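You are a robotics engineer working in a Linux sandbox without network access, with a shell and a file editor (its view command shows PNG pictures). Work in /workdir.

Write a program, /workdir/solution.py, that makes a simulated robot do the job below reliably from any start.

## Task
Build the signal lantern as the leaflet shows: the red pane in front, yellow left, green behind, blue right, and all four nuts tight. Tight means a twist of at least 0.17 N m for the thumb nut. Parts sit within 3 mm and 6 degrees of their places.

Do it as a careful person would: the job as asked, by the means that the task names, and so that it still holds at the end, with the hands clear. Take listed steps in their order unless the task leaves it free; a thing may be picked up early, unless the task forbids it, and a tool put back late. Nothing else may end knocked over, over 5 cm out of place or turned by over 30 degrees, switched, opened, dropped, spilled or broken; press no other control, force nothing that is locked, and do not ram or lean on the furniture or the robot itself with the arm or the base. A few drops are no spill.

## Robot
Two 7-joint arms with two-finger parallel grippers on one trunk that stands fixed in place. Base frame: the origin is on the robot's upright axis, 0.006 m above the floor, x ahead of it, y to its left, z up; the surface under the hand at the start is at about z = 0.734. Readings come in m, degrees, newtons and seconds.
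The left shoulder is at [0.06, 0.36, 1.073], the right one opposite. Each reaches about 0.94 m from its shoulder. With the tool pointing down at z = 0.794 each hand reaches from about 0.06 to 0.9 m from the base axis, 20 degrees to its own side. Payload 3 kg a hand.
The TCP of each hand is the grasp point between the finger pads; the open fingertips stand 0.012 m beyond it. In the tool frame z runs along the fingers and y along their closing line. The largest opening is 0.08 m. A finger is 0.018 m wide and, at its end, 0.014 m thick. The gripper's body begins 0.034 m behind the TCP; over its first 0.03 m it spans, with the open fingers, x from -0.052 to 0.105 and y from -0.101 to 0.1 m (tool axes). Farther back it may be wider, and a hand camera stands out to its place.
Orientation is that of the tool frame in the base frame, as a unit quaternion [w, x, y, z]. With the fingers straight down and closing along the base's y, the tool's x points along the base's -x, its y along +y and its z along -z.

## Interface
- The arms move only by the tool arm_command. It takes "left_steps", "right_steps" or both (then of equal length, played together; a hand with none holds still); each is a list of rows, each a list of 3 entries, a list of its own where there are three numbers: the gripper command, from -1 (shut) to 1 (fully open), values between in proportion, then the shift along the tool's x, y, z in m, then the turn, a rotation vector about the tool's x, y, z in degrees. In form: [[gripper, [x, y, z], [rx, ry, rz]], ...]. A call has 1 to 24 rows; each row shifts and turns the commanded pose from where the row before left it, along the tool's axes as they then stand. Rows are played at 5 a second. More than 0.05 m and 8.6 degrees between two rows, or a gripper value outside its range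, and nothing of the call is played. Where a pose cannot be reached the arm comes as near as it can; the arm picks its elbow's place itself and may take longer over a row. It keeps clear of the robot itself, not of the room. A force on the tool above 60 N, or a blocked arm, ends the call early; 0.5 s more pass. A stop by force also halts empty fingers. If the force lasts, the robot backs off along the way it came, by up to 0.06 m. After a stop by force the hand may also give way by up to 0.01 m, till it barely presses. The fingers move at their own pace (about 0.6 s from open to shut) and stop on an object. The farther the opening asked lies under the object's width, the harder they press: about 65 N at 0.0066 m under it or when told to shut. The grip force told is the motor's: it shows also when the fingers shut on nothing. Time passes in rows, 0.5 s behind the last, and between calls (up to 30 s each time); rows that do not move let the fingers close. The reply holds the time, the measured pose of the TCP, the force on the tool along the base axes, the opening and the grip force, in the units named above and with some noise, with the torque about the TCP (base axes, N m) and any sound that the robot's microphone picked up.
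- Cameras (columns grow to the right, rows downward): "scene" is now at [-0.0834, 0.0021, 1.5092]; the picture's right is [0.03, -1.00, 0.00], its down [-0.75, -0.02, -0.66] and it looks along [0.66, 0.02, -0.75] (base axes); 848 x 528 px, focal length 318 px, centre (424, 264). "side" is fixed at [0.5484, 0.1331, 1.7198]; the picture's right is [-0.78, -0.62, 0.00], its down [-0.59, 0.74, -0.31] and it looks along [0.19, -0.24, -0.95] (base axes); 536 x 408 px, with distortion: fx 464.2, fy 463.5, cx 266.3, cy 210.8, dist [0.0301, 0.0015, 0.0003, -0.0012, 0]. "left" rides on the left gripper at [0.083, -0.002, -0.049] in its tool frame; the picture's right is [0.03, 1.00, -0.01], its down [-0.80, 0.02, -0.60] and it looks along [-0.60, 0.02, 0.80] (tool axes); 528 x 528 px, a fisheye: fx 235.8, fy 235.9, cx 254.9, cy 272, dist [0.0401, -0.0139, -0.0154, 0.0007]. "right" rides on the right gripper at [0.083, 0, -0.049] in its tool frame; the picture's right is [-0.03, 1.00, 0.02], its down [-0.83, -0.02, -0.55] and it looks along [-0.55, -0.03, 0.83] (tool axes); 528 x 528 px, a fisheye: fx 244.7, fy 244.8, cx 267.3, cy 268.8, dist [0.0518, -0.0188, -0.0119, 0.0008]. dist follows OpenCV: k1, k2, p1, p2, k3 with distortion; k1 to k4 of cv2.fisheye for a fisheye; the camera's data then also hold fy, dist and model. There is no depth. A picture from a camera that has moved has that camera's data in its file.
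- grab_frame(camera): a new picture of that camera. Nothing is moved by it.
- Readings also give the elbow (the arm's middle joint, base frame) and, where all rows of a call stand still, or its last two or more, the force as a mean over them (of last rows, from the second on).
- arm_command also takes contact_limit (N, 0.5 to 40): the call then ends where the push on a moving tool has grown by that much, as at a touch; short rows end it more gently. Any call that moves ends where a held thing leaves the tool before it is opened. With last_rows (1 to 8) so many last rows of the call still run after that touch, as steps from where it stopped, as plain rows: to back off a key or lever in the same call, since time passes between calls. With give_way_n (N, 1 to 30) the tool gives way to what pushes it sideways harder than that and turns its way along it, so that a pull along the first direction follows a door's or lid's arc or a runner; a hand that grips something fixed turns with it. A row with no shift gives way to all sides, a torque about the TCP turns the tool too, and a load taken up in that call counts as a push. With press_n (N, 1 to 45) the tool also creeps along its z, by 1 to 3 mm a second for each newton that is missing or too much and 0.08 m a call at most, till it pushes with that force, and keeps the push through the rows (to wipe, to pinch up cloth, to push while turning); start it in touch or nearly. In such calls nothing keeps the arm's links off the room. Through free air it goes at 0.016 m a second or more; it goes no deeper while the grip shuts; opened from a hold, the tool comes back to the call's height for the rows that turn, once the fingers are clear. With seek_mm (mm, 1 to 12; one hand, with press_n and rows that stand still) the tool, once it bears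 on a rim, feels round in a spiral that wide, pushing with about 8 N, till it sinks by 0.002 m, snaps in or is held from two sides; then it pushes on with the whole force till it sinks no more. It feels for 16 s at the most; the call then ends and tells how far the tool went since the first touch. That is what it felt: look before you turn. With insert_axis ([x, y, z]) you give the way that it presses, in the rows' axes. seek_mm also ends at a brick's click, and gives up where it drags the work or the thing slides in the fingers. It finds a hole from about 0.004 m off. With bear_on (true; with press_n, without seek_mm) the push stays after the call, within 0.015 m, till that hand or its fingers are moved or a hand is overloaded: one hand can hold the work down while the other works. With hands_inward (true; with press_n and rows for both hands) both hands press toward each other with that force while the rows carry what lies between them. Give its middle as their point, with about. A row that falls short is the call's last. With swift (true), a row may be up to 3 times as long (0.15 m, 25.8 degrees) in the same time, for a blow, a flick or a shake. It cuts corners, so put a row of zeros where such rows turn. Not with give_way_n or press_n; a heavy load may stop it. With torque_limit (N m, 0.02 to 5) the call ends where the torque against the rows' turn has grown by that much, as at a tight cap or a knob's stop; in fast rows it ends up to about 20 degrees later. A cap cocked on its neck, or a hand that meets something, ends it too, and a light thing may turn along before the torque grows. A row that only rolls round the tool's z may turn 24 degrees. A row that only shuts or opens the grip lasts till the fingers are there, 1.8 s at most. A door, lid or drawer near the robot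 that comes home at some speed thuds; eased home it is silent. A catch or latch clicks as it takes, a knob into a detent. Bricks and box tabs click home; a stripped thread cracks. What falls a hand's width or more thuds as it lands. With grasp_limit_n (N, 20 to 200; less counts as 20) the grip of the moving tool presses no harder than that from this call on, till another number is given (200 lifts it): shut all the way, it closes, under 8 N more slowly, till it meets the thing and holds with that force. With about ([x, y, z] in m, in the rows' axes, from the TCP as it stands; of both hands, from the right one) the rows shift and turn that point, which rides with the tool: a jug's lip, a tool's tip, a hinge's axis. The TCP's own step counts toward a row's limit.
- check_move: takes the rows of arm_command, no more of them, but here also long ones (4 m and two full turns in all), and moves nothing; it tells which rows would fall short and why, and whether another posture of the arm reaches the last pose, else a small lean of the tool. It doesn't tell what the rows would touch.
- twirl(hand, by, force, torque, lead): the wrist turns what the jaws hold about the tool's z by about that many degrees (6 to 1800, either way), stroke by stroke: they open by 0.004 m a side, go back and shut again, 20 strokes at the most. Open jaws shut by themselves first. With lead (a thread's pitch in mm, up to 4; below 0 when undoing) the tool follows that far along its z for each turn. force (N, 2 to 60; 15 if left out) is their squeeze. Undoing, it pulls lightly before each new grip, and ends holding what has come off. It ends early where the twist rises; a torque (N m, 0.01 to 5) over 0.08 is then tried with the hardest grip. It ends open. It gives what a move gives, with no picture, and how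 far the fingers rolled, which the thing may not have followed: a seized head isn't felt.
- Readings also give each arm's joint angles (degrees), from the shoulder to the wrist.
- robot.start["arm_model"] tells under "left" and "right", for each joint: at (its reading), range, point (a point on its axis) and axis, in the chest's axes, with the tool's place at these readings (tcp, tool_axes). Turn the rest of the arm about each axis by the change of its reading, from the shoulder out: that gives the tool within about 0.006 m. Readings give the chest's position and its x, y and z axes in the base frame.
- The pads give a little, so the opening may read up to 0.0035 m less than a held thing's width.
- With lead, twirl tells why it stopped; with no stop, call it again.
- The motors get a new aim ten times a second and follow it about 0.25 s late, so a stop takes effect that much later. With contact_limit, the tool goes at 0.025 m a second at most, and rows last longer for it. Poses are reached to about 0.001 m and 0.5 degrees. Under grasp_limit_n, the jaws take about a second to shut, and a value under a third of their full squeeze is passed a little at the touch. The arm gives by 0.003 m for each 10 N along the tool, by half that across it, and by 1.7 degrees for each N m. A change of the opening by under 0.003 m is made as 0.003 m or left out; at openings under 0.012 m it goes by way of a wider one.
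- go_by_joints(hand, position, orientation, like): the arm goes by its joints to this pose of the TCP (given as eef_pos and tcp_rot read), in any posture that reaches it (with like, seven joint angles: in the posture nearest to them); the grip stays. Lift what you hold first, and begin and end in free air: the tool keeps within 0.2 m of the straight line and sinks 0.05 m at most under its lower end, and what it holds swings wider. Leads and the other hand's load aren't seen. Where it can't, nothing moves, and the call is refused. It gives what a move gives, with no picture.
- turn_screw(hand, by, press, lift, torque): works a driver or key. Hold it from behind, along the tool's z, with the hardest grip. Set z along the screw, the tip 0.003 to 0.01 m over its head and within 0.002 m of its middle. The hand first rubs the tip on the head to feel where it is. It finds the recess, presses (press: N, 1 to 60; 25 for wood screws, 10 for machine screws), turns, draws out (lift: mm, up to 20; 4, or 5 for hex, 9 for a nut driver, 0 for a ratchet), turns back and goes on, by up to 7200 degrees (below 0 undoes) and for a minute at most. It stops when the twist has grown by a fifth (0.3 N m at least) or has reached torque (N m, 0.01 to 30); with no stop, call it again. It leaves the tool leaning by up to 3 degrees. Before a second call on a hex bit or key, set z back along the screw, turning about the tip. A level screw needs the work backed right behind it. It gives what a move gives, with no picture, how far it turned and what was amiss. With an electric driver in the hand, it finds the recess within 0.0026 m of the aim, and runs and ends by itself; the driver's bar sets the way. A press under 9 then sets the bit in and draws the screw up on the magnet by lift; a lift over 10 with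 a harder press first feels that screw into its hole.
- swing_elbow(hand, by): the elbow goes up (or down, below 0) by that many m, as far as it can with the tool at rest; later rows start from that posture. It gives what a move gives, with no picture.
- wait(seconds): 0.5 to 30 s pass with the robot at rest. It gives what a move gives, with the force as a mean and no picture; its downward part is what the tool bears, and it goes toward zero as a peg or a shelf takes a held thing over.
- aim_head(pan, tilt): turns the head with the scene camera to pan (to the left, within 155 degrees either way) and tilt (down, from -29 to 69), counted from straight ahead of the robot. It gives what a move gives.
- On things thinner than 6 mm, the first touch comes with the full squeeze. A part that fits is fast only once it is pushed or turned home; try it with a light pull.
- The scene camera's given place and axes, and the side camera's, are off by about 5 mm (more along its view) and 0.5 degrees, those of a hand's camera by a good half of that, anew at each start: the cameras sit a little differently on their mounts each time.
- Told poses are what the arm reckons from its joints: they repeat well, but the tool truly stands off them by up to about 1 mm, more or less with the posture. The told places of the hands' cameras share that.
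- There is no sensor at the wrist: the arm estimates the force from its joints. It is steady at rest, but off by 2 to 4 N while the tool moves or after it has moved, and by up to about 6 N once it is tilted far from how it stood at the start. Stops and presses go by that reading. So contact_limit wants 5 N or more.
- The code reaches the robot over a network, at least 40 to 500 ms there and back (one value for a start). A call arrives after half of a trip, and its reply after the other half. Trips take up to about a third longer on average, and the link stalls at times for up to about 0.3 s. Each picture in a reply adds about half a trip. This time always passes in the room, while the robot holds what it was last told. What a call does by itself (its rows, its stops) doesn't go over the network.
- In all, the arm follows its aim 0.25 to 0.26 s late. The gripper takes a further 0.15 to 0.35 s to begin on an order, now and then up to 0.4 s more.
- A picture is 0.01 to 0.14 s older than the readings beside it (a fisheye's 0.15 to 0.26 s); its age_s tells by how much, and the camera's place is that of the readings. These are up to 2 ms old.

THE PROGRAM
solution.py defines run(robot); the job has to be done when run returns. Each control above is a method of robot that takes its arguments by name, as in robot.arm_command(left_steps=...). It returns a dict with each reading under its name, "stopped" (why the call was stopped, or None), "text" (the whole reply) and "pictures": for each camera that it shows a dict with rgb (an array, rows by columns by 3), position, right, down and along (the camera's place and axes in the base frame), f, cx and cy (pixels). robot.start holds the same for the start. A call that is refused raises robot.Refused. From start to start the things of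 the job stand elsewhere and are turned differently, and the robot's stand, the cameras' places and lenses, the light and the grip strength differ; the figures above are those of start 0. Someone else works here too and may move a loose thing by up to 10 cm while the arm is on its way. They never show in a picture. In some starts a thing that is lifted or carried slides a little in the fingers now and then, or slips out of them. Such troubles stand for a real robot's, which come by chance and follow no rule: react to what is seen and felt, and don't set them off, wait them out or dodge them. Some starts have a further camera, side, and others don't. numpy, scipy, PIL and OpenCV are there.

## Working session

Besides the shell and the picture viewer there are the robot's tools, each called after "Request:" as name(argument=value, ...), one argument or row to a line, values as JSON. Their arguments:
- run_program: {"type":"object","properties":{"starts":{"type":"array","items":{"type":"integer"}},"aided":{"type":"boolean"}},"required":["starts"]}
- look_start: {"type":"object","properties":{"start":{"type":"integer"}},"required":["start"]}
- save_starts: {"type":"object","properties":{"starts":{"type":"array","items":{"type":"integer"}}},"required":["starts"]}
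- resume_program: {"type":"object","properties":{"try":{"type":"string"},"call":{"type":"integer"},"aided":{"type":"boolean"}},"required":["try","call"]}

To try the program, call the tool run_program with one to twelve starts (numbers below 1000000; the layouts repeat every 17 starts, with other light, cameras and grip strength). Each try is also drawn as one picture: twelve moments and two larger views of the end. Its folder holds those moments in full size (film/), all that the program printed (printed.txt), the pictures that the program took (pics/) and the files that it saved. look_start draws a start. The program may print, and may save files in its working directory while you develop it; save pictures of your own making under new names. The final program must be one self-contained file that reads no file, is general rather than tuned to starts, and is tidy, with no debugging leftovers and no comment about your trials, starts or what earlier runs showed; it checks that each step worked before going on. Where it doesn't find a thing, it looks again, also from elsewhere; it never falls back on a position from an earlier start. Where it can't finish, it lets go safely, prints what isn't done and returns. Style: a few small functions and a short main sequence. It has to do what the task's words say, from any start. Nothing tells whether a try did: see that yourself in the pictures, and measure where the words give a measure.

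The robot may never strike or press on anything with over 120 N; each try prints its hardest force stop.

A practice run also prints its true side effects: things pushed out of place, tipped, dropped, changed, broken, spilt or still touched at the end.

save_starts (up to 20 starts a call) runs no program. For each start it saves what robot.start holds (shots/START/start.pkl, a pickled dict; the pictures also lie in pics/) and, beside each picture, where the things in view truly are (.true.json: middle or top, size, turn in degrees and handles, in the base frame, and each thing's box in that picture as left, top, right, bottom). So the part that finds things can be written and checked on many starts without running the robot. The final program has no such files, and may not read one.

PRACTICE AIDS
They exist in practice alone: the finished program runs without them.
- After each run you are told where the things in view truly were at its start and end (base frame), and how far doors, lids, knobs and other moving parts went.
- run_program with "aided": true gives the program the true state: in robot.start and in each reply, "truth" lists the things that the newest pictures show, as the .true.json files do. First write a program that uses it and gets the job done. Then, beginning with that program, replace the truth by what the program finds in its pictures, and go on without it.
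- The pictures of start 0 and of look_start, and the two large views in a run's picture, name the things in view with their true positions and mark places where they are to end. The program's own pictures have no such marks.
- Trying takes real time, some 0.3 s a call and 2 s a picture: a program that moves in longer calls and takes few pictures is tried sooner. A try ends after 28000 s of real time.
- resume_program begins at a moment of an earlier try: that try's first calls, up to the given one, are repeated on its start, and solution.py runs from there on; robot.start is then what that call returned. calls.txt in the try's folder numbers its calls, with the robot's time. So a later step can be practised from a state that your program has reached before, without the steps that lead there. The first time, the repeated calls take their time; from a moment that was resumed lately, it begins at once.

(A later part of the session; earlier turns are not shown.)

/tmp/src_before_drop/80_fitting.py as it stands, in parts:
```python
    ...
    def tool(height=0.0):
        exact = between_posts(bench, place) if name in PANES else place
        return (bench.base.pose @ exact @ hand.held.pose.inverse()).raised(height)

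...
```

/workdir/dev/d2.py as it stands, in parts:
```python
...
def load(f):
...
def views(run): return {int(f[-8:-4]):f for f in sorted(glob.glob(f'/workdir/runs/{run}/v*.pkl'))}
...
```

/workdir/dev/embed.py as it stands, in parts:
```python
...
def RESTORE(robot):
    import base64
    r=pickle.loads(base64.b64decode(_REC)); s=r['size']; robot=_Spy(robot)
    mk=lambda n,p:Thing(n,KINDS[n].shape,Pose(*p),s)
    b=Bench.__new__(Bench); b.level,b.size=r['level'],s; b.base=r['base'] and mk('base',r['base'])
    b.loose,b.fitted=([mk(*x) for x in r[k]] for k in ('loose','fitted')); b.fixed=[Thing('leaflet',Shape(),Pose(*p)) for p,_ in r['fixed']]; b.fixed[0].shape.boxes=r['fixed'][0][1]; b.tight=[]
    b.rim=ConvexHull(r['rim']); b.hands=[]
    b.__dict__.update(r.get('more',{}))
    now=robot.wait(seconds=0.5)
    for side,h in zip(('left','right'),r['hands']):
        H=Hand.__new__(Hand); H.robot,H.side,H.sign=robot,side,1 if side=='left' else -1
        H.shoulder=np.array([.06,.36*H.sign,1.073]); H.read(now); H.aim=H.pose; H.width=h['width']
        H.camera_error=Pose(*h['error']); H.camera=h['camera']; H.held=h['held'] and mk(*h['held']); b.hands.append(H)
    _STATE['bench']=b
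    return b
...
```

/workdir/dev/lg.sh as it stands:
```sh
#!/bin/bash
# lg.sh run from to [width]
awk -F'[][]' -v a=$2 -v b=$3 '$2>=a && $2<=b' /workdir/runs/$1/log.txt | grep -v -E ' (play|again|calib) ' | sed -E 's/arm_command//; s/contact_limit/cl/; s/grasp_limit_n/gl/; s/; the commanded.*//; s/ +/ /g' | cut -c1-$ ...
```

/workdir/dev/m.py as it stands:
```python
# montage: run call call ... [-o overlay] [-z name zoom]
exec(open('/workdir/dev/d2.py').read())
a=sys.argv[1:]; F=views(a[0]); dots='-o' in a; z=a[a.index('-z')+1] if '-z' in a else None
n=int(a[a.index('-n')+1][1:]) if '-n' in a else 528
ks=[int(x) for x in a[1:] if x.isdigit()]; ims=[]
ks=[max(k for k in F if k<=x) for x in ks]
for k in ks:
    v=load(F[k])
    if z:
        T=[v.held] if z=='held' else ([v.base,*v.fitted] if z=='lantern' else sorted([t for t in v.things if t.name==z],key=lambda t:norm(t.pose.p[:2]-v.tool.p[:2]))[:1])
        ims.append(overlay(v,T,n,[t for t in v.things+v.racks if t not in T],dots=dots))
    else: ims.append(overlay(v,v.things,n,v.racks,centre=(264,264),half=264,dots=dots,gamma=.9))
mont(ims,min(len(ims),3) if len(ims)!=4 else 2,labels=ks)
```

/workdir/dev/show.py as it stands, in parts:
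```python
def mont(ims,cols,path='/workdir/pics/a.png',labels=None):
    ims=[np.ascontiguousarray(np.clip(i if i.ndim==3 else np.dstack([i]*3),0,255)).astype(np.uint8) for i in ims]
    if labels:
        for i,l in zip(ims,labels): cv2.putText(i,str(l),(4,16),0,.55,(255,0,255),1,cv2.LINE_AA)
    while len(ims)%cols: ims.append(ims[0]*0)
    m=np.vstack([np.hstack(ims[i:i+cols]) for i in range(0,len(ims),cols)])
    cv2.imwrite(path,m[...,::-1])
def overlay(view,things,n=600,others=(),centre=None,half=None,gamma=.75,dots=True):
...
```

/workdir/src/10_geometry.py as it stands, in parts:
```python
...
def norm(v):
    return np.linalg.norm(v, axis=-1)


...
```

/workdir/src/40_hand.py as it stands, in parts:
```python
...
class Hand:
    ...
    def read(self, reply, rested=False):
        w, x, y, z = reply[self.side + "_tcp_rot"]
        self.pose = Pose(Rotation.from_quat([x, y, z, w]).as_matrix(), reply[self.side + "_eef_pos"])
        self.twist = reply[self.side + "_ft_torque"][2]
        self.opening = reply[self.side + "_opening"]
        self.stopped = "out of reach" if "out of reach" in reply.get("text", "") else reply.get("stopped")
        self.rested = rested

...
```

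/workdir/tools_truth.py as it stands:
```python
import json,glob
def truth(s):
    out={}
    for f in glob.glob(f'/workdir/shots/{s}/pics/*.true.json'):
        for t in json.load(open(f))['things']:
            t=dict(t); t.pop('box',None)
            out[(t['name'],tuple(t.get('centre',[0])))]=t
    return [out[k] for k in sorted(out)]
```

```bash
cd /workdir; grep -v '   \. ' runs/022_start7/log.txt | awk -F'[][]' '$2>45' | cut -c1-170 | head -90
```

```text
[64] plan nut 3.6 0 -> 90 0.011
[64] take nut left -6 22.0 0.343 lean 18.0 -0.0058
[68] spot nut [0.901 0.854] [-0.536  1.98   0.   ] vs truth [0.4 0.3 1.1] yaw 0.0/-90.0 tilt 0.0/0
[78] SETUP FAILED the left hand was stopped: stopped in row 24 (left hand): the held thing left the tool; the commanded pose is now the measured one
[106] spot base [0.835] [-0.119 -0.129  0.   ] vs truth [-0.2 -0.3  0.5] yaw 112.9/113.0 tilt 0.0/0
[106] again [('roof', 0.98), ('yellow', 0.88), ('green', 0.95), ('red', 1.0), ('blue', 0.97), ('pane rack', 0.89), ('post rack', 0.89), ('post', 0.79), ('post', 0.73), ('
[106] cand nut 0.81 [0.51  0.309 0.743] -40 vs truth [ 2.4 -1.3  1.2] yaw -39.6/161.0 tilt 90.0/90
[106] cand nut 0.8 [0.508 0.309 0.743] -29 vs truth [ 0.8 -0.9  1.2] yaw -28.5/161.0 tilt 90.0/90
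[106] TRUE [([0.507, 0.31, 0.742], 161.0, 90), ([0.675, 0.272, 0.738], -89.0, 0), ([0.508, 0.217, 0.738], 48.0, 0), ([0.691, 0.123, 0.738], -67.0, 0)]
[133] plan nut 3.4 90 -> 0 0.0
[133] take nut left -77 48.0 0.366 lean 18.0 -0.0037
[136] spot nut [0.687 0.557] [-1.662  2.257  0.   ] vs truth [0.7 0.9 1.2] yaw -39.7/161.0 tilt 90.0/90
[136] cand nut 0.82 [0.507 0.31  0.743] -15 vs truth [-0.5 -0.4  1.2] yaw -14.8/161.0 tilt 90.0/90
[151] plan nut inf 90 -> 0 0.0
[160] plan nut 0.8 90 -> 90 0.011
[160] take nut left -53 2.0 0.3412 lean 0.0 -0.009
[163] spot nut [0.957 0.825] [0.794 1.35  0.   ] vs truth [0.3 1.  1.2] yaw -15.5/161.0 tilt 90.0/90
[179] set down nut [ 0.036 -0.664 -0.248] 2.0
[206] plan nut 3.5 90 -> 0 0.0
[206] take nut left -92 48.0 0.3625 lean 18.0 -0.0037
[209] spot nut [0.735 0.474] [-0.295 -2.34   0.   ] vs truth [ 0.5 -0.6  1.2] yaw 154.2/133.0 tilt 90.0/90
[209] cand nut 0.76 [0.54  0.377 0.743] -50 vs truth [ 0.7 -0.9  1.2] yaw -50.5/133.0 tilt 90.0/90
[226] set down nut [0.588 0.312 2.251] 24.0
[229] plan nut 0.0 0 -> 0 0.125
[229] take nut left -2 0.0 0.3092 lean 0.0 0.0
[232] spot nut [0.896 0.828] [-2.356  2.59   0.   ] vs truth [-0.4  0.6  1.1] yaw -45.0/-98.0 tilt 0.0/0
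[241] RECOVERED nut vs truth [-0.8  1.2  0.5] yaw -45.0/-98.0 tilt 0.2/0
[244] set down nut [-0.5    0.2   -0.596] 0.0
[310] plan candle 2.6 0 -> 90 0.019
[310] take candle left 88 40.0 0.1033 lean 0.0 -0.0058
[313] spot candle [0.767 0.759] [0.58  0.469 0.   ] vs truth [ 0.  -0.3  0.6] yaw 0.0/100.0 tilt 0.0/0
[313] cand candle 0.77 [0.743 0.007 0.757] 0 vs truth [ 0.  -0.3  0.6] yaw -0.0/100.0 tilt 0.0/0
[313] cand candle 0.58 [0.749 0.01  0.751] 113 vs truth [ 6.9  3.  -6.9] yaw 113.1/100.0 tilt 90.0/0
[322] SETUP FAILED the fingers met something beside the candle
[352] spot base [0.869] [ 3.651 -1.537  0.   ] vs truth [ 0.5 -0.9  0.5] yaw 112.6/113.0 tilt 0.0/0
[352] again [('candle', 0.98), ('nut', 0.76), ('roof', 0.98), ('yellow', 0.89), ('green', 0.91), ('red', 0.98), ('blue', 0.97), ('pane rack', 0.91), ('post rack', 0.89), 
[352] TRUE [([0.743, 0.007, 0.758], 100.0, 0)]
[352] plan candle 0.0 0 -> 0 0.015
[352] take candle left 12 0.0 0.0325 lean 0.0 0.0
[355] spot candle [0.961 0.961] [0.001 0.267 0.   ] vs truth [-0.6 -0.5  0.6] yaw -0.0/100.0 tilt 0.0/0
[367] RECOVERED candle vs truth [ 0.3 -0.4  1.1] yaw -60.0/99.0 tilt 0.1/0
[371] set down candle [ 0.8   -0.     0.631] 0.0
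[374] plan post 0.9 0 -> 0 0.015
[374] plan post 0.8 0 -> 0 0.015
[374] plan post 0.9 0 -> 0 0.015
[374] plan post 0.9 0 -> 0 0.015
[374] take post left -39 0.0 0.0788 lean 0.0 0.0
[377] spot post [0.965] [1.156 1.423 0.   ] vs truth [0.3 0.4 0.9] yaw 75.1/165.0 tilt 0.0/0
[390] DROPPED post
[418] spot base [0.849] [-0.054 -0.035  0.   ] vs truth [ 0.4 -0.9  0.5] yaw 112.6/113.0 tilt 0.0/0
[418] again [('candle', 0.98), ('nut', 0.77), ('roof', 0.97), ('yellow', 0.89), ('green', 0.96), ('red', 0.99), ('blue', 0.97), ('pane rack', 0.9), ('post rack', 0.91), (
[418] cand post 0.78 [0.672 0.173 0.742] 144 vs truth [ 0.4 -1.   0.4] yaw 144.2/144.0 tilt 90.0/90
[418] TRUE [([0.79, 0.278, 0.788], 75.0, 0), ([0.776, 0.226, 0.788], 68.0, 0), ([0.762, 0.175, 0.788], 75.0, 0), ([0.672, 0.174, 0.742], 144.0, 90)]
[418] plan post inf 90 -> 0 0.0
[418] plan post 4.2 90 -> 90 0.011
[418] take post left -66 22.0 0.1631 lean 0.0 0.0083
[421] spot post [0.963] [-0.31   0.418  0.   ] vs truth [ 0.1 -0.6  0.4] yaw 144.3/144.0 tilt 90.0/90
[437] set down post [-0.075  0.925 -0.141] 22.0
[458] plan post 2.3 90 -> 0 0.0
[458] take post left -79 42.0 0.4594 lean 0.0 -0.0067
[462] spot post [0.993] [-0.195  0.383  0.   ] vs truth [-0.2 -0.6  0.4] yaw -0.3/-45.0 tilt 90.0/90
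[475] set down post [ 0.671 -0.729 -1.188] 48.0
[478] plan post 0.7 0 -> 0 0.015
[478] take post left 6 0.0 0.4415 lean 0.0 0.0
[481] spot post [0.962] [-0.406 -0.488  0.   ] vs truth [-0.4  0.5  0.8] yaw -134.8/-45.0 tilt 0.0/0
[490] RECOVERED post vs truth [-0.5  0.5  1.5] yaw -44.8/-45.0 tilt 0.1/0
[491] FAILED post the left hand was stopped: stopped in row 7 (left hand): the held thing left the tool; the commanded pose is now the measured one
[492] TROUBLE the post is not in the left hand
[521] spot base [0.846] [-0.09   0.108  0.   ] vs truth [ 0.4 -0.8  0.5] yaw 112.6/113.0 tilt 0.0/0
[521] again [('candle', 0.96), ('nut', 0.75), ('roof', 0.98), ('yellow', 0.89), ('green', 0.95), ('red', 0.98), ('blue', 0.95), ('pane rack', 0.91), ('post rack', 0.91), 
[521] cand post 0.92 [0.422 0.32  0.783] 44 vs truth [1.4 0.6 0.8] yaw 43.6/-44.0 tilt 0.0/0
[521] plan yellow 0.8 0 -> 0 0.015
[521] take yellow right 20 0.0 0.029 lean 0.0 0.0
[525] spot yellow [0.911] [-3.809  1.533  0.   ] vs truth [ 0.5 -0.3  0.9] yaw 82.4/-97.0 tilt 0.0/0
[541] DROPPED yellow
[570] spot base [0.857] [ 0.211  0.088 -0.   ] vs truth [ 0.6 -0.7  0.5] yaw 112.6/113.0 tilt 0.0/0
[570] again [('candle', 0.94), ('nut', 0.77), ('roof', 0.98), ('green', 0.95), ('red', 0.98), ('blue', 0.96), ('pane rack', 0.94), ('post rack', 0.91), ('post', 0.79), ('
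[570] cand yellow 0.96 [ 0.616 -0.046  0.733] 44 vs truth [-0.5 -0.6  1.3] yaw 43.8/-136.0 tilt 90.0/90
[570] cand yellow 0.55 [ 0.602 -0.045  0.749] 133 vs truth [-13.9   0.1  16.6] yaw 133.1/-136.0 tilt 90.0/90
[570] cand yellow 0.5 [ 0.597 -0.026  0.749] 44 vs truth [-19.3  18.5  16.6] yaw 43.9/-136.0 tilt 90.0/90
[570] TRUE [([0.616, -0.045, 0.732], -136.0, 90)]
[570] plan yellow inf 90 -> 0 0.015
[615] plan yellow inf 90 -> 0 0.015
[657] plan yellow inf 90 -> 0 0.015
[678] plan yellow inf 90 -> 0 0.015
[699] plan yellow inf 90 -> 0 0.015
[699] side [0.235 0.639] [[ 0.238  0.569 92.726]
[699] TROUBLE the yellow pane cannot be taken at the table's rim
[728] spot base [0.864] [-0.075 -0.069  0.   ] vs truth [ 0.5 -0.8  0.5] yaw 112.6/113.0 tilt 0.0/0
[728] again [('candle', 0.96), ('nut', 0.78), ('roof', 0.98), ('green', 0.89), ('red', 1.0), ('blue', 0.96), ('pane rack', 0.95), ('post rack', 0.91), ('post', 0.79), ('p
```

```bash
cd /workdir && dev/lg.sh 022_start7 69 79 200; dev/lg.sh 022_start7 319 323 200; grep -A4 '^\[699\] side' runs/022_start7/log.txt; awk -F'[][]' '$2>570 && $2<700' runs/022_start7/log.txt | cut -c1-110 | awk 'NR%5==0 || /plan/'
```

```text
[73] . left {'cl': 8} p [494.7 165.7 748.7] F [ 0.6 -1. 2.6] T [-0.13 0.07 0.03] w 0.0381 0.1 
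[74] . left {'gl': 40} p [494.7 165.9 748.8] F [ 0.5 -0.9 2.7] T [-0.13 0.05 0.04] w 0.0224 36.2 
[76] . left {'cl': 40} p [494.4 165.5 776.4] F [ 0.6 -0.7 0. ] T [-0.07 -0.03 -0.14] w 0.0224 35.9 
[78] . left {} p [533.2 374.1 978.2] F [ 1.1 -1.6 -0.2] T [-0.1 0.14 0.32] w 0.0073 0.0 heard: thud | stopped in row 24 (left hand): the held thing left the tool
[78] SETUP FAILED the left hand was stopped: stopped in row 24 (left hand): the held thing left the tool
[322] . left {'cl': 8} p [741.5 0.5 800.8] F [1.3 0.1 0.8] T [-0.35 0.27 0.22] w 0.0537 0.1 the left wrist leant on something, up to 69 N | hardest press of base, trunk or arm so far: 68 N | stops so 
[322] SETUP FAILED the fingers met something beside the candle
[323] . left {} p [741.3 1.7 800.9] F [ 0.7 -0.6 0.9] T [-0.32 0.19 0.16] w 0.0618 0.1 the left wrist leant on something, up to 12 N | hardest press of base, trunk or arm so far: 68 N | stops so far: 
[699] side [0.235 0.639] [[ 0.238  0.569 92.726]
 [ 0.242  0.499 92.726]
 [ 0.305  0.639  2.827]
 [ 0.375  0.642  2.827]]
[699] TROUBLE the yellow pane cannot be taken at the table's rim
[577]    . check (row 3: the arm would meet the robot's body; short by 0.023 m and 7.0 degrees; no clear po
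[582]    . check (row 13: the arm would meet the robot's body; short by 0.026 m and 0.0 degrees; no clear p
[587]    . check (row 4: joint 4, 7 at its end (1 is at the shoulder); short by 0.038 m and 14.0 degrees; a
[592]    . check (row 11: the arm would meet the robot's body; short by 0.005 m and 2.0 degrees; no clear p
[597]    . check (row 3: the arm would meet the robot's body; short by 0.019 m and 5.0 degrees; no clear po
[602]    . check (row 7: joint 1 at its end (1 is at the shoulder); short by 0.021 m and 10.0 degrees; anot
[607]    . check (row 4: the arm would meet the robot's body; short by 0.045 m and 16.0 degrees; another po
[612]    . check (row 10: joint 1, 4 at its end (1 is at the shoulder); short by 0.027 m and 16.0 degrees; 
[615] plan yellow inf 90 -> 0 0.015
[616]    . check (row 3: joint 4 at its end (1 is at the shoulder); short by 0.024 m and 8.0 degrees; no cl
[621]    . check (row 9: joint 1, 4 at its end (1 is at the shoulder); short by 0.012 m and 6.0 degrees; no
[626]    . check (row 3: the arm would meet the robot's body; short by 0.025 m and 7.0 degrees; no clear po
[631]    . check (row 10: the arm would meet the robot's body; short by 0.017 m and 8.0 degrees; no clear p
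[636]    . check (row 3: the arm would meet the robot's body; short by 0.006 m and 2.0 degrees; no clear po
[641]    . check (row 9: joint 4 at its end (1 is at the shoulder); short by 0.024 m and 14.0 degrees; no c
[646]    . check (row 4: the arm would meet the robot's body; short by 0.05 m and 18.0 degrees; no clear po
[651]    . check (row 11: the arm would meet the robot's body; short by 0.075 m and 0.0 degrees; no clear p
[656]    . check (row 4: the arm would meet the robot's body; short by 0.028 m and 10.0 degrees; no clear p
[657] plan yellow inf 90 -> 0 0.015
[660]    . check (row 4: joint 1 at its end (1 is at the shoulder); short by 0.005 m and 2.0 degrees; anoth
[665]    . check (row 5: joint 1 at its end (1 is at the shoulder); short by 0.038 m and 15.0 degrees; anot
[670]    . check (row 5: joint 1 at its end (1 is at the shoulder); short by 0.023 m and 10.0 degrees; anot
[675]    . check (row 4: joint 1 at its end (1 is at the shoulder); short by 0.015 m and 6.0 degrees; anoth
[678] plan yellow inf 90 -> 0 0.015
[679]    . check (row 4: joint 1 at its end (1 is at the shoulder); short by 0.008 m and 3.0 degrees; anoth
[684]    . check (row 4: joint 1 at its end (1 is at the shoulder); short by 0.025 m and 12.0 degrees; anot
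[689]    . check (row 4: joint 1 at its end (1 is at the shoulder); short by 0.01 m and 5.0 degrees; anothe
[694]    . check (row 5: joint 1 at its end (1 is at the shoulder); short by 0.022 m and 11.0 degrees; anot
[699]    . check (row 5: joint 1 at its end (1 is at the shoulder); short by 0.024 m and 12.0 degrees; anot
[699] plan yellow inf 90 -> 0 0.015
```

```bash
cd /workdir && grep -v '   \. \| again \|spot base' runs/022_start14/log.txt | awk -F'[][]' '$2>40' | cut -c1-150 | awk '!s[substr($0,index($0,"]"),40)]++' | head -90
```

```text
[43] spot roof [0.932] [-0.419 -0.063  0.   ] vs truth [-0.   0.3  0.2] yaw 112.2/-68.0 tilt 0.0/0
[59] set down roof [ 0.1   -0.5   -0.112] 0.0
[62] site [0.62  0.03  0.749] [0.763 0.022 0.749] []
[62] draw left -11.9842 0.0315 [-0.143  0.008  0.   ]
[71] site [0.62  0.03  0.749] [0.738 0.025 0.749] []
[71] draw left -11.9863 0.0458 [-0.118  0.005  0.   ]
[80] site [0.62  0.03  0.749] [0.687 0.031 0.749] []
[80] draw left -11.9927 0.0931 [-0.067 -0.001  0.   ]
[89] cand base 0.93 [0.627 0.034 0.816] 9 vs truth [ 0.4 -0.2 -0. ] yaw 9.3/9.0 tilt 0.0/0
[89] site [0.627 0.034 0.749] [0.627 0.034 0.749] []
[123] plan nut 4.3 0 -> 90 0.012
[123] take nut left 26 22.0 0.3919 lean 18.0 -0.0058
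[126] spot nut [0.911 0.754] [-0.896  0.725  0.   ] vs truth [-0.6  0.   0.3] yaw -0.0/-88.0 tilt 0.0/0
[139] set down nut [ 0.116 -0.184  0.335] 50.0
[151] plan nut inf 90 -> 180 0.014
[151] SETUP FAILED no nut is to be seen that a hand can get at
[182] TRUE [([0.56, 0.209, 0.756], -88.0, 0), ([0.642, 0.262, 0.756], -67.0, 0), ([0.456, -0.141, 0.76], 134.0, 90), ([0.553, 0.293, 0.756], -62.0, 0)
[191] plan nut 3.0 90 -> 0 0.0
[191] take nut left -39 48.0 0.1113 lean 18.0 -0.0037
[195] spot nut [0.918 0.63 ] [-1.445 -1.359  0.   ] vs truth [-0.1 -0.8  0.5] yaw 152.4/134.0 tilt 90.0/90
[207] set down nut [ 1.9   -2.361  1.486] 24.0
[210] plan nut 0.0 0 -> 0 0.128
[210] take nut left 4 0.0 0.0616 lean 0.0 0.0
[213] spot nut [0.872 0.906] [ 1.063 -4.238  0.   ] vs truth [ 0.1 -3.2 -0.4] yaw 90.0/-143.0 tilt 180.0/0
[266] plan nut inf 180 -> 0 0.0
[320] plan nut inf 180 -> 90 0.012
[324] spot nut [0.95  0.969] [-0.231  2.322  0.   ] vs truth [-0.2 -0.9  0.3] yaw -90.0/-143.0 tilt 0.0/0
[324] route [[541.0, -202.0, -90.0]] right 0.0
[324] TROUBLE there is no way to slide the nut
[355] take nut left 4 0.0 0.0596 lean 0.0 0.0
[359] spot nut [0.886 0.91 ] [-0.568 -2.649  0.   ] vs truth [-0.  -2.9 -0.4] yaw 90.0/-143.0 tilt 180.0/0
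[470] spot nut [0.942 0.973] [0.149 2.158 0.   ] vs truth [ 0.1 -0.7  0.3] yaw -90.0/-143.0 tilt 0.0/0
[501] take nut left 4 0.0 0.0592 lean 0.0 0.0
[505] spot nut [0.866 0.903] [-0.861 -2.718  0.   ] vs truth [ 0.2 -3.1 -0.4] yaw 90.0/-143.0 tilt 180.0/0
[616] spot nut [0.955 0.969] [-0.242  1.982  0.   ] vs truth [-0.  -1.1  0.3] yaw -90.0/-143.0 tilt 0.0/0
[647] take nut left 4 0.0 0.0599 lean 0.0 0.0
[651] spot nut [0.838 0.854] [ 0.365 -2.454  0.   ] vs truth [ 0.  -3.1 -0.4] yaw 90.0/-143.0 tilt 180.0/0
[762] spot nut [0.955 0.965] [0.038 1.973 0.   ] vs truth [ 0.1 -1.1  0.3] yaw -90.0/-143.0 tilt 0.0/0
[797] spot nut [0.875 0.898] [ 0.135 -1.568  0.   ] vs truth [ 0.1 -2.9 -0.4] yaw 90.0/-143.0 tilt 180.0/0
[908] spot nut [0.942 0.967] [0.14  1.774 0.   ] vs truth [ 0.2 -1.1  0.3] yaw -90.0/-143.0 tilt 0.0/0
[908] FAILED nut there is no way to slide the nut
[941] plan candle 2.9 0 -> 90 0.02
[941] take candle left -16 30.0 0.2491 lean 18.0 -0.0067
[945] spot candle [0.823 0.632] [ 1.111 -0.709  0.   ] vs truth [ 1.5 -0.8  0.2] yaw 0.0/43.0 tilt 0.0/0
[960] set down candle [0.543 0.843 8.576] 42.0
[1025] plan candle 4.4 90 -> 180 0.052
[1025] take candle left -60 24.8142 0.3538 lean 18.0 -0.0071
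[1028] spot candle [0.953 0.953] [-1.214 -2.608  0.   ] vs truth [0.7 0.3 0.6] yaw 0.2/-45.0 tilt 90.0/90
[1049] plan candle 1.8 90 -> 180 0.052
[1049] take candle left -53 54.0 0.3085 lean 0.0 0.0053
[1052] spot candle [0.992 0.992] [0.067 0.332 0.   ] vs truth [0.8 0.6 0.6] yaw 0.3/-45.0 tilt 90.0/90
[1064] set down candle [0.169 0.19  0.634] 36.0
[1097] fitted? candle 0.0487 [ 1.028 -2.704  0.   ] [0] vs truth [188.4 -69.   15.8] yaw 9.2/22.0 tilt 0.0/0
[1097] cand candle 0.96 [0.441 0.1   0.775] 0 vs truth [ 1.1 -0.2  0.2] yaw 0.0/22.0 tilt 0.0/0
[1097] cand candle 0.79 [0.96  0.023 0.769] 174 vs truth [520.6 -75.5  -7.4] yaw 173.6/22.0 tilt 90.0/0
[1097] TRUE [([0.44, 0.1, 0.776], 22.0, 0)]
[1097] plan candle 0.0 0 -> 0 0.016
[1097] take candle left 4 0.0 0.3384 lean 0.0 0.0
[1100] spot candle [0.943 0.943] [-0.839 -0.507  0.   ] vs truth [ 0.3 -0.7 -2.4] yaw -180.0/22.0 tilt 180.0/0
[1308] plan candle inf 180 -> 0 0.0
[1523] plan candle 3.3 180 -> 90 0.02
[1523] take candle left -10 50.0 0.2038 lean 18.0 -0.0083
[1526] spot candle [0.958 0.958] [0.285 0.423 0.   ] vs truth [ 0.6 -0.3 -2.4] yaw -180.0/22.0 tilt 180.0/0
[1539] set down candle [-1.199 -0.199  3.219] 22.0
[1604] plan candle 2.8 90 -> 0 0.0
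[1604] take candle right -51 32.0 0.2882 lean 18.0 0.0058
[1608] spot candle [0.914 0.976] [1.615 1.516 0.   ] vs truth [1.5 0.4 0.6] yaw -0.3/-45.0 tilt 90.0/90
[1703] plan candle 4.5 90 -> 0 0.0
[1703] take candle left 116 42.2735 0.311 lean 18.0 -0.0048
[1708] spot candle [0.97 0.97] [-0.844 -0.367  0.   ] vs truth [0.7 0.1 0.6] yaw 0.2/-45.0 tilt 90.0/90
[1721] set down candle [0.734 0.993 4.583] 32.0
[1724] take candle left 4 0.0 0.3395 lean 0.0 0.0
[1727] spot candle [0.321 0.385] [-2.723  2.904  0.   ] vs truth [ -0.7 -15.1  -2.4] yaw 105.0/-126.0 tilt 180.0/0
[1727] cand candle 0.97 [0.438 0.118 0.775] 0 vs truth [-0.1  0.2  0.2] yaw -0.0/-126.0 tilt 0.0/0
[1727] cand candle 0.51 [0.441 0.112 0.769] 29 vs truth [ 3.9 -7.  -7.4] yaw 28.6/-126.0 tilt 90.0/0
[1727] take candle left 3 0.0 0.351 lean 0.0 0.0
[1730] spot candle [0.97 0.97] [-0.149 -0.201  0.   ] vs truth [-0.2 -0.  -2.4] yaw 105.0/-126.0 tilt 180.0/0
[2192] take candle left -12 50.0 0.2193 lean 18.0 -0.0083
[2195] spot candle [1. 1.] [-0.214  0.455  0.   ] vs truth [-0.5  0.4 -2.4] yaw 105.0/-126.0 tilt 180.0/0
[2208] set down candle [0.901 0.801 2.719] 22.0
[2262] plan candle 2.6 90 -> 0 0.0
[2262] take candle right 129 50.0 0.288 lean 0.0 -0.0058
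[2267] spot candle [0.989 0.989] [3.37  3.255 0.   ] vs truth [-1.5 -0.7  0.6] yaw 153.2/135.0 tilt 90.0/90
[2279] set down candle [0.3   0.185 0.221] 40.0
[2286] spot candle [0.94  0.939] [1.492 0.322 0.   ] vs truth [ 0.5 -0.7  0.2] yaw 90.0/-54.0 tilt 0.0/180
[2294] TROUBLE no grip on the candle suits its place
[2325] cand post 0.53 [0.787 0.263 0.801] 81 vs truth [ 2.8  1.  -5.9] yaw 80.5/87.0 tilt 0.0/0
[2326] RECOVERED candle vs truth [-0.3 -1.2  0.2] yaw -119.9/-98.0 tilt 0.1/180
[2329] set down candle [ 0.1   -0.7    0.088] 0.0
[2332] plan post 1.0 0 -> 0 0.016
```

```bash
cd /workdir && cat > dev/t24.py <<'E'
exec(open('/workdir/dev/d2.py').read())
ims=[];L=[]
for run,k,name in [('022_start14',126,'nut'),('022_start14',195,'nut'),('022_start14',213,'nut'),('022_start14',324,'nut'),('022_start7',136,'nut'),('022_start7',163,'nut'),('022_start7',209,'nut'),('022_start7',232,'nut'),
  ('022_start14',945,'candle'),('022_start14',1028,'candle'),('022_start14',1052,'candle'),('022_start14',1100,'candle'),('022_start14',1608,'candle'),('022_start14',1708,'candle'),('022_start14',2267,'candle'),('022_start14',2286,'candle')]:
    v=load(views(run)[k]); T=min([t for t in v.rec['truth'] if name in t['name']],key=lambda t:norm(np.array(t['centre'])-v.tool.p))
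    ims.append(overlay(v,[],330,centre=T['centre'],half=36 if name=='nut' else 75,gamma=1)); L.append('%s %d t%d'%(run[-2:],k,T['tilt']))
mont(ims,4,labels=L)
E
python3 dev/t24.py; grep -v '   \. \| again \|spot base' runs/022_start14/log.txt | awk -F'[][]' '$2>2330' | cut -c1-190 | head -30; dev/lg.sh 022_start14 63 90 150
```

```text
[2332] plan post 1.0 0 -> 0 0.016
[2332] plan post 1.0 0 -> 0 0.016
[2332] take post left -34 0.0 0.069 lean 0.0 0.0
[2335] spot post [0.908] [0.357 0.902 0.   ] vs truth [-0.1  0.5  0.3] yaw -2.9/87.0 tilt 0.0/0
[2346] DROPPED post
[2374] cand post 0.83 [0.784 0.262 0.807] 87 vs truth [ 0.2 -0.5  0.3] yaw 86.8/87.0 tilt 0.0/0
[2374] cand post 0.8 [0.698 0.103 0.801] 89 vs truth [-0.1 -0.3  0.1] yaw 89.4/92.0 tilt 0.0/0
[2374] cand post 0.75 [0.787 0.316 0.807] 79 vs truth [-0.4 -1.4  0.3] yaw 79.1/-99.0 tilt 0.0/0
[2374] cand post 0.59 [0.768 0.315 0.825] 80 vs truth [-19.2  -2.   17.8] yaw 79.6/-99.0 tilt 0.0/0
[2374] cand post 0.55 [0.767 0.316 0.807] -6 vs truth [-19.9  -1.5   0.3] yaw -6.0/-99.0 tilt 0.0/0
[2374] cand post 0.53 [0.832 0.352 0.76 ] 156 vs truth [ 43.1 -18.8 -47.3] yaw 156.2/83.0 tilt 90.0/0
[2374] cand post 0.52 [0.765 0.264 0.807] 76 vs truth [-18.8   1.8   0.3] yaw 75.8/87.0 tilt 0.0/0
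[2374] TRUE [([0.789, 0.371, 0.807], 83.0, 0), ([0.787, 0.317, 0.807], -99.0, 0), ([0.784, 0.262, 0.807], 87.0, 0), ([0.698, 0.103, 0.801], 92.0, 0)]
[2374] plan post 1.0 0 -> 0 0.016
[2374] plan post 3.6 0 -> 0 0.016
[2374] plan post 1.1 0 -> 0 0.016
[2374] take post left -40 0.0 0.0758 lean 0.0 0.0
[2377] spot post [0.958] [0.397 0.455 0.   ] vs truth [ 0.6 -0.   0.3] yaw 87.5/87.0 tilt 0.0/0
[2388] RECOVERED post vs truth [-0.1 -0.9  0.7] yaw -92.4/88.0 tilt 0.4/0
[2392] set down post [ 0.7   -0.6    0.263] 0.0
[2395] plan yellow 2.0 0 -> 0 0.016
[2395] take yellow right 45 0.0 0.0546 lean 0.0 0.0
[2399] spot yellow [1.] [-4.01  -2.181  0.   ] vs truth [ 0.6 -0.1  0.2] yaw 108.1/-72.0 tilt 0.0/0
[2415] DROPPED yellow
[2444] cand yellow 0.52 [0.784 0.345 0.806] 91 vs truth [ 69.1 596.2  16.2] yaw 90.8/10.0 tilt 0.0/90
[2444] cand yellow 0.51 [ 0.711 -0.242  0.806] 94 vs truth [-3.9  9.  16.2] yaw 94.5/10.0 tilt 0.0/90
[2444] cand yellow 0.5 [ 0.711 -0.242  0.806] 94 vs truth [-4.1  8.9 16.2] yaw 94.3/10.0 tilt 0.0/90
[2444] TRUE [([0.715, -0.251, 0.79], 10.0, 90)]
[2444] TROUBLE no yellow is to be seen that a hand can get at
[2472] cand yellow 0.52 [ 0.712 -0.239  0.806] 97 vs truth [-3.1 11.9 16.2] yaw 96.7/10.0 tilt 0.0/90
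[64] . left {'cl': 8} p [762.9 20.4 781.4] F [-1.3 -0.4 0.2] T [ 0.08 -0.22 0.25] w 0.0 15.6 
[65] . left {'cl': 35} p [734. 25.5 784.1] F [ 0.3 -0.5 -0.9] T [ 0.01 -0.14 0.04] w 0.0 15.6 stopped in row 11 (left hand): TOUCH
[66] . left {'cl': 35} p [742. 24.5 784.8] F [-0.9 0. -0.9] T [-0.04 -0.19 0.1 ] w 0.0 14.8 
[67] . left {'cl': 15} p [741.6 24.9 844.2] F [-0.8 -0.6 -0.7] T [ 0.06 -0.12 0.05] w 0.0 14.8 
[71] spot base [0.921] [-3.961 0.338 0. ] vs truth [ 0.6 0.2 -0. ] yaw 4.7/5.0 tilt 0.0/0
[71] site [0.62 0.03 0.749] [0.738 0.025 0.749] []
[71] draw left -11.9863 0.0458 [-0.118 0.005 0. ]
[73] . left {'cl': 8} p [738.4 24.7 782.6] F [-1.4 -1.1 -1.6] T [ 0.02 -0.15 0.14] w 0.0 0.0 
[74] . left {'cl': 35} p [683.8 30.9 784.4] F [-1.2 -0.9 -0.8] T [ 0.03 -0.23 0.16] w 0.0 0.0 stopped in row 18 (left hand): TOUCH
[75] . left {'cl': 35} p [690.7 30.3 784.4] F [-1.3 -0.2 -0.2] T [ 0.1 -0.21 0.13] w 0.0 0.1 
[76] . left {'cl': 15} p [690.9 30.9 844.5] F [-0.7 -0.4 -0.7] T [ 0.02 -0.23 0.02] w 0.0 0.1 
[80] spot base [0.923] [-3.785 0.282 0. ] vs truth [ 0.1 0.2 -0. ] yaw 7.1/7.0 tilt 0.0/0
[80] site [0.62 0.03 0.749] [0.687 0.031 0.749] []
[80] draw left -11.9927 0.0931 [-0.067 -0.001 0. ]
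[82] . left {'cl': 8} p [687.6 31.5 782. ] F [ 0.2 0.4 -0.7] T [ 0.07 -0.04 0.24] w 0.0 0.1 
[83] . left {'cl': 35} p [621.6 33.8 783.5] F [19.3 1.8 -2. ] T [ 0.09 -0.49 -0.01] w 0.0 0.1 
[84] . left {'cl': 35} p [622.8 33.4 783.2] F [1.8 5.5 1.7] T [ 0.13 -0.17 0.13] w 0.0 0.2 
[85] . left {'cl': 15} p [620. 30.4 841.2] F [-0.3 -0.5 -1.9] T [ 0.05 -0.07 0.21] w 0.0 0.0 
[89] spot base [0.513] [0.549 2.07 0. ] vs truth [-6.5 -1.5 -0. ] yaw 8.9/9.0 tilt 0.0/0
[89] cand base 0.93 [0.627 0.034 0.816] 9 vs truth [ 0.4 -0.2 -0. ] yaw 9.3/9.0 tilt 0.0/0
[89] site [0.627 0.034 0.749] [0.627 0.034 0.749] []Traceback (most recent call last):
  File "/workdir/dev/t24.py", line 5, in <module>
    v=load(views(run)[k]); T=min([t for t in v.rec['truth'] if name in t['name']],key=lambda t:norm(np.array(t['centre'])-v.tool.p))
  File "<string>", line 16, in load
  File "<string>", line 14, in <lambda>
KeyError: 'nut '
```

```bash
cd /workdir && sed -i "s/mk=lambda n,p:Thing(n,KINDS\[n\].shape/mk=lambda n,p:Thing(n.strip(),KINDS[n.strip()].shape/" dev/d2.py dev/embed.py && python3 dev/t24.py && cp pics/a.png pics/b.png && python3 dev/m.py 022_start14 2431 2434 2437 2440 && echo ok
```

```text
ok
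```

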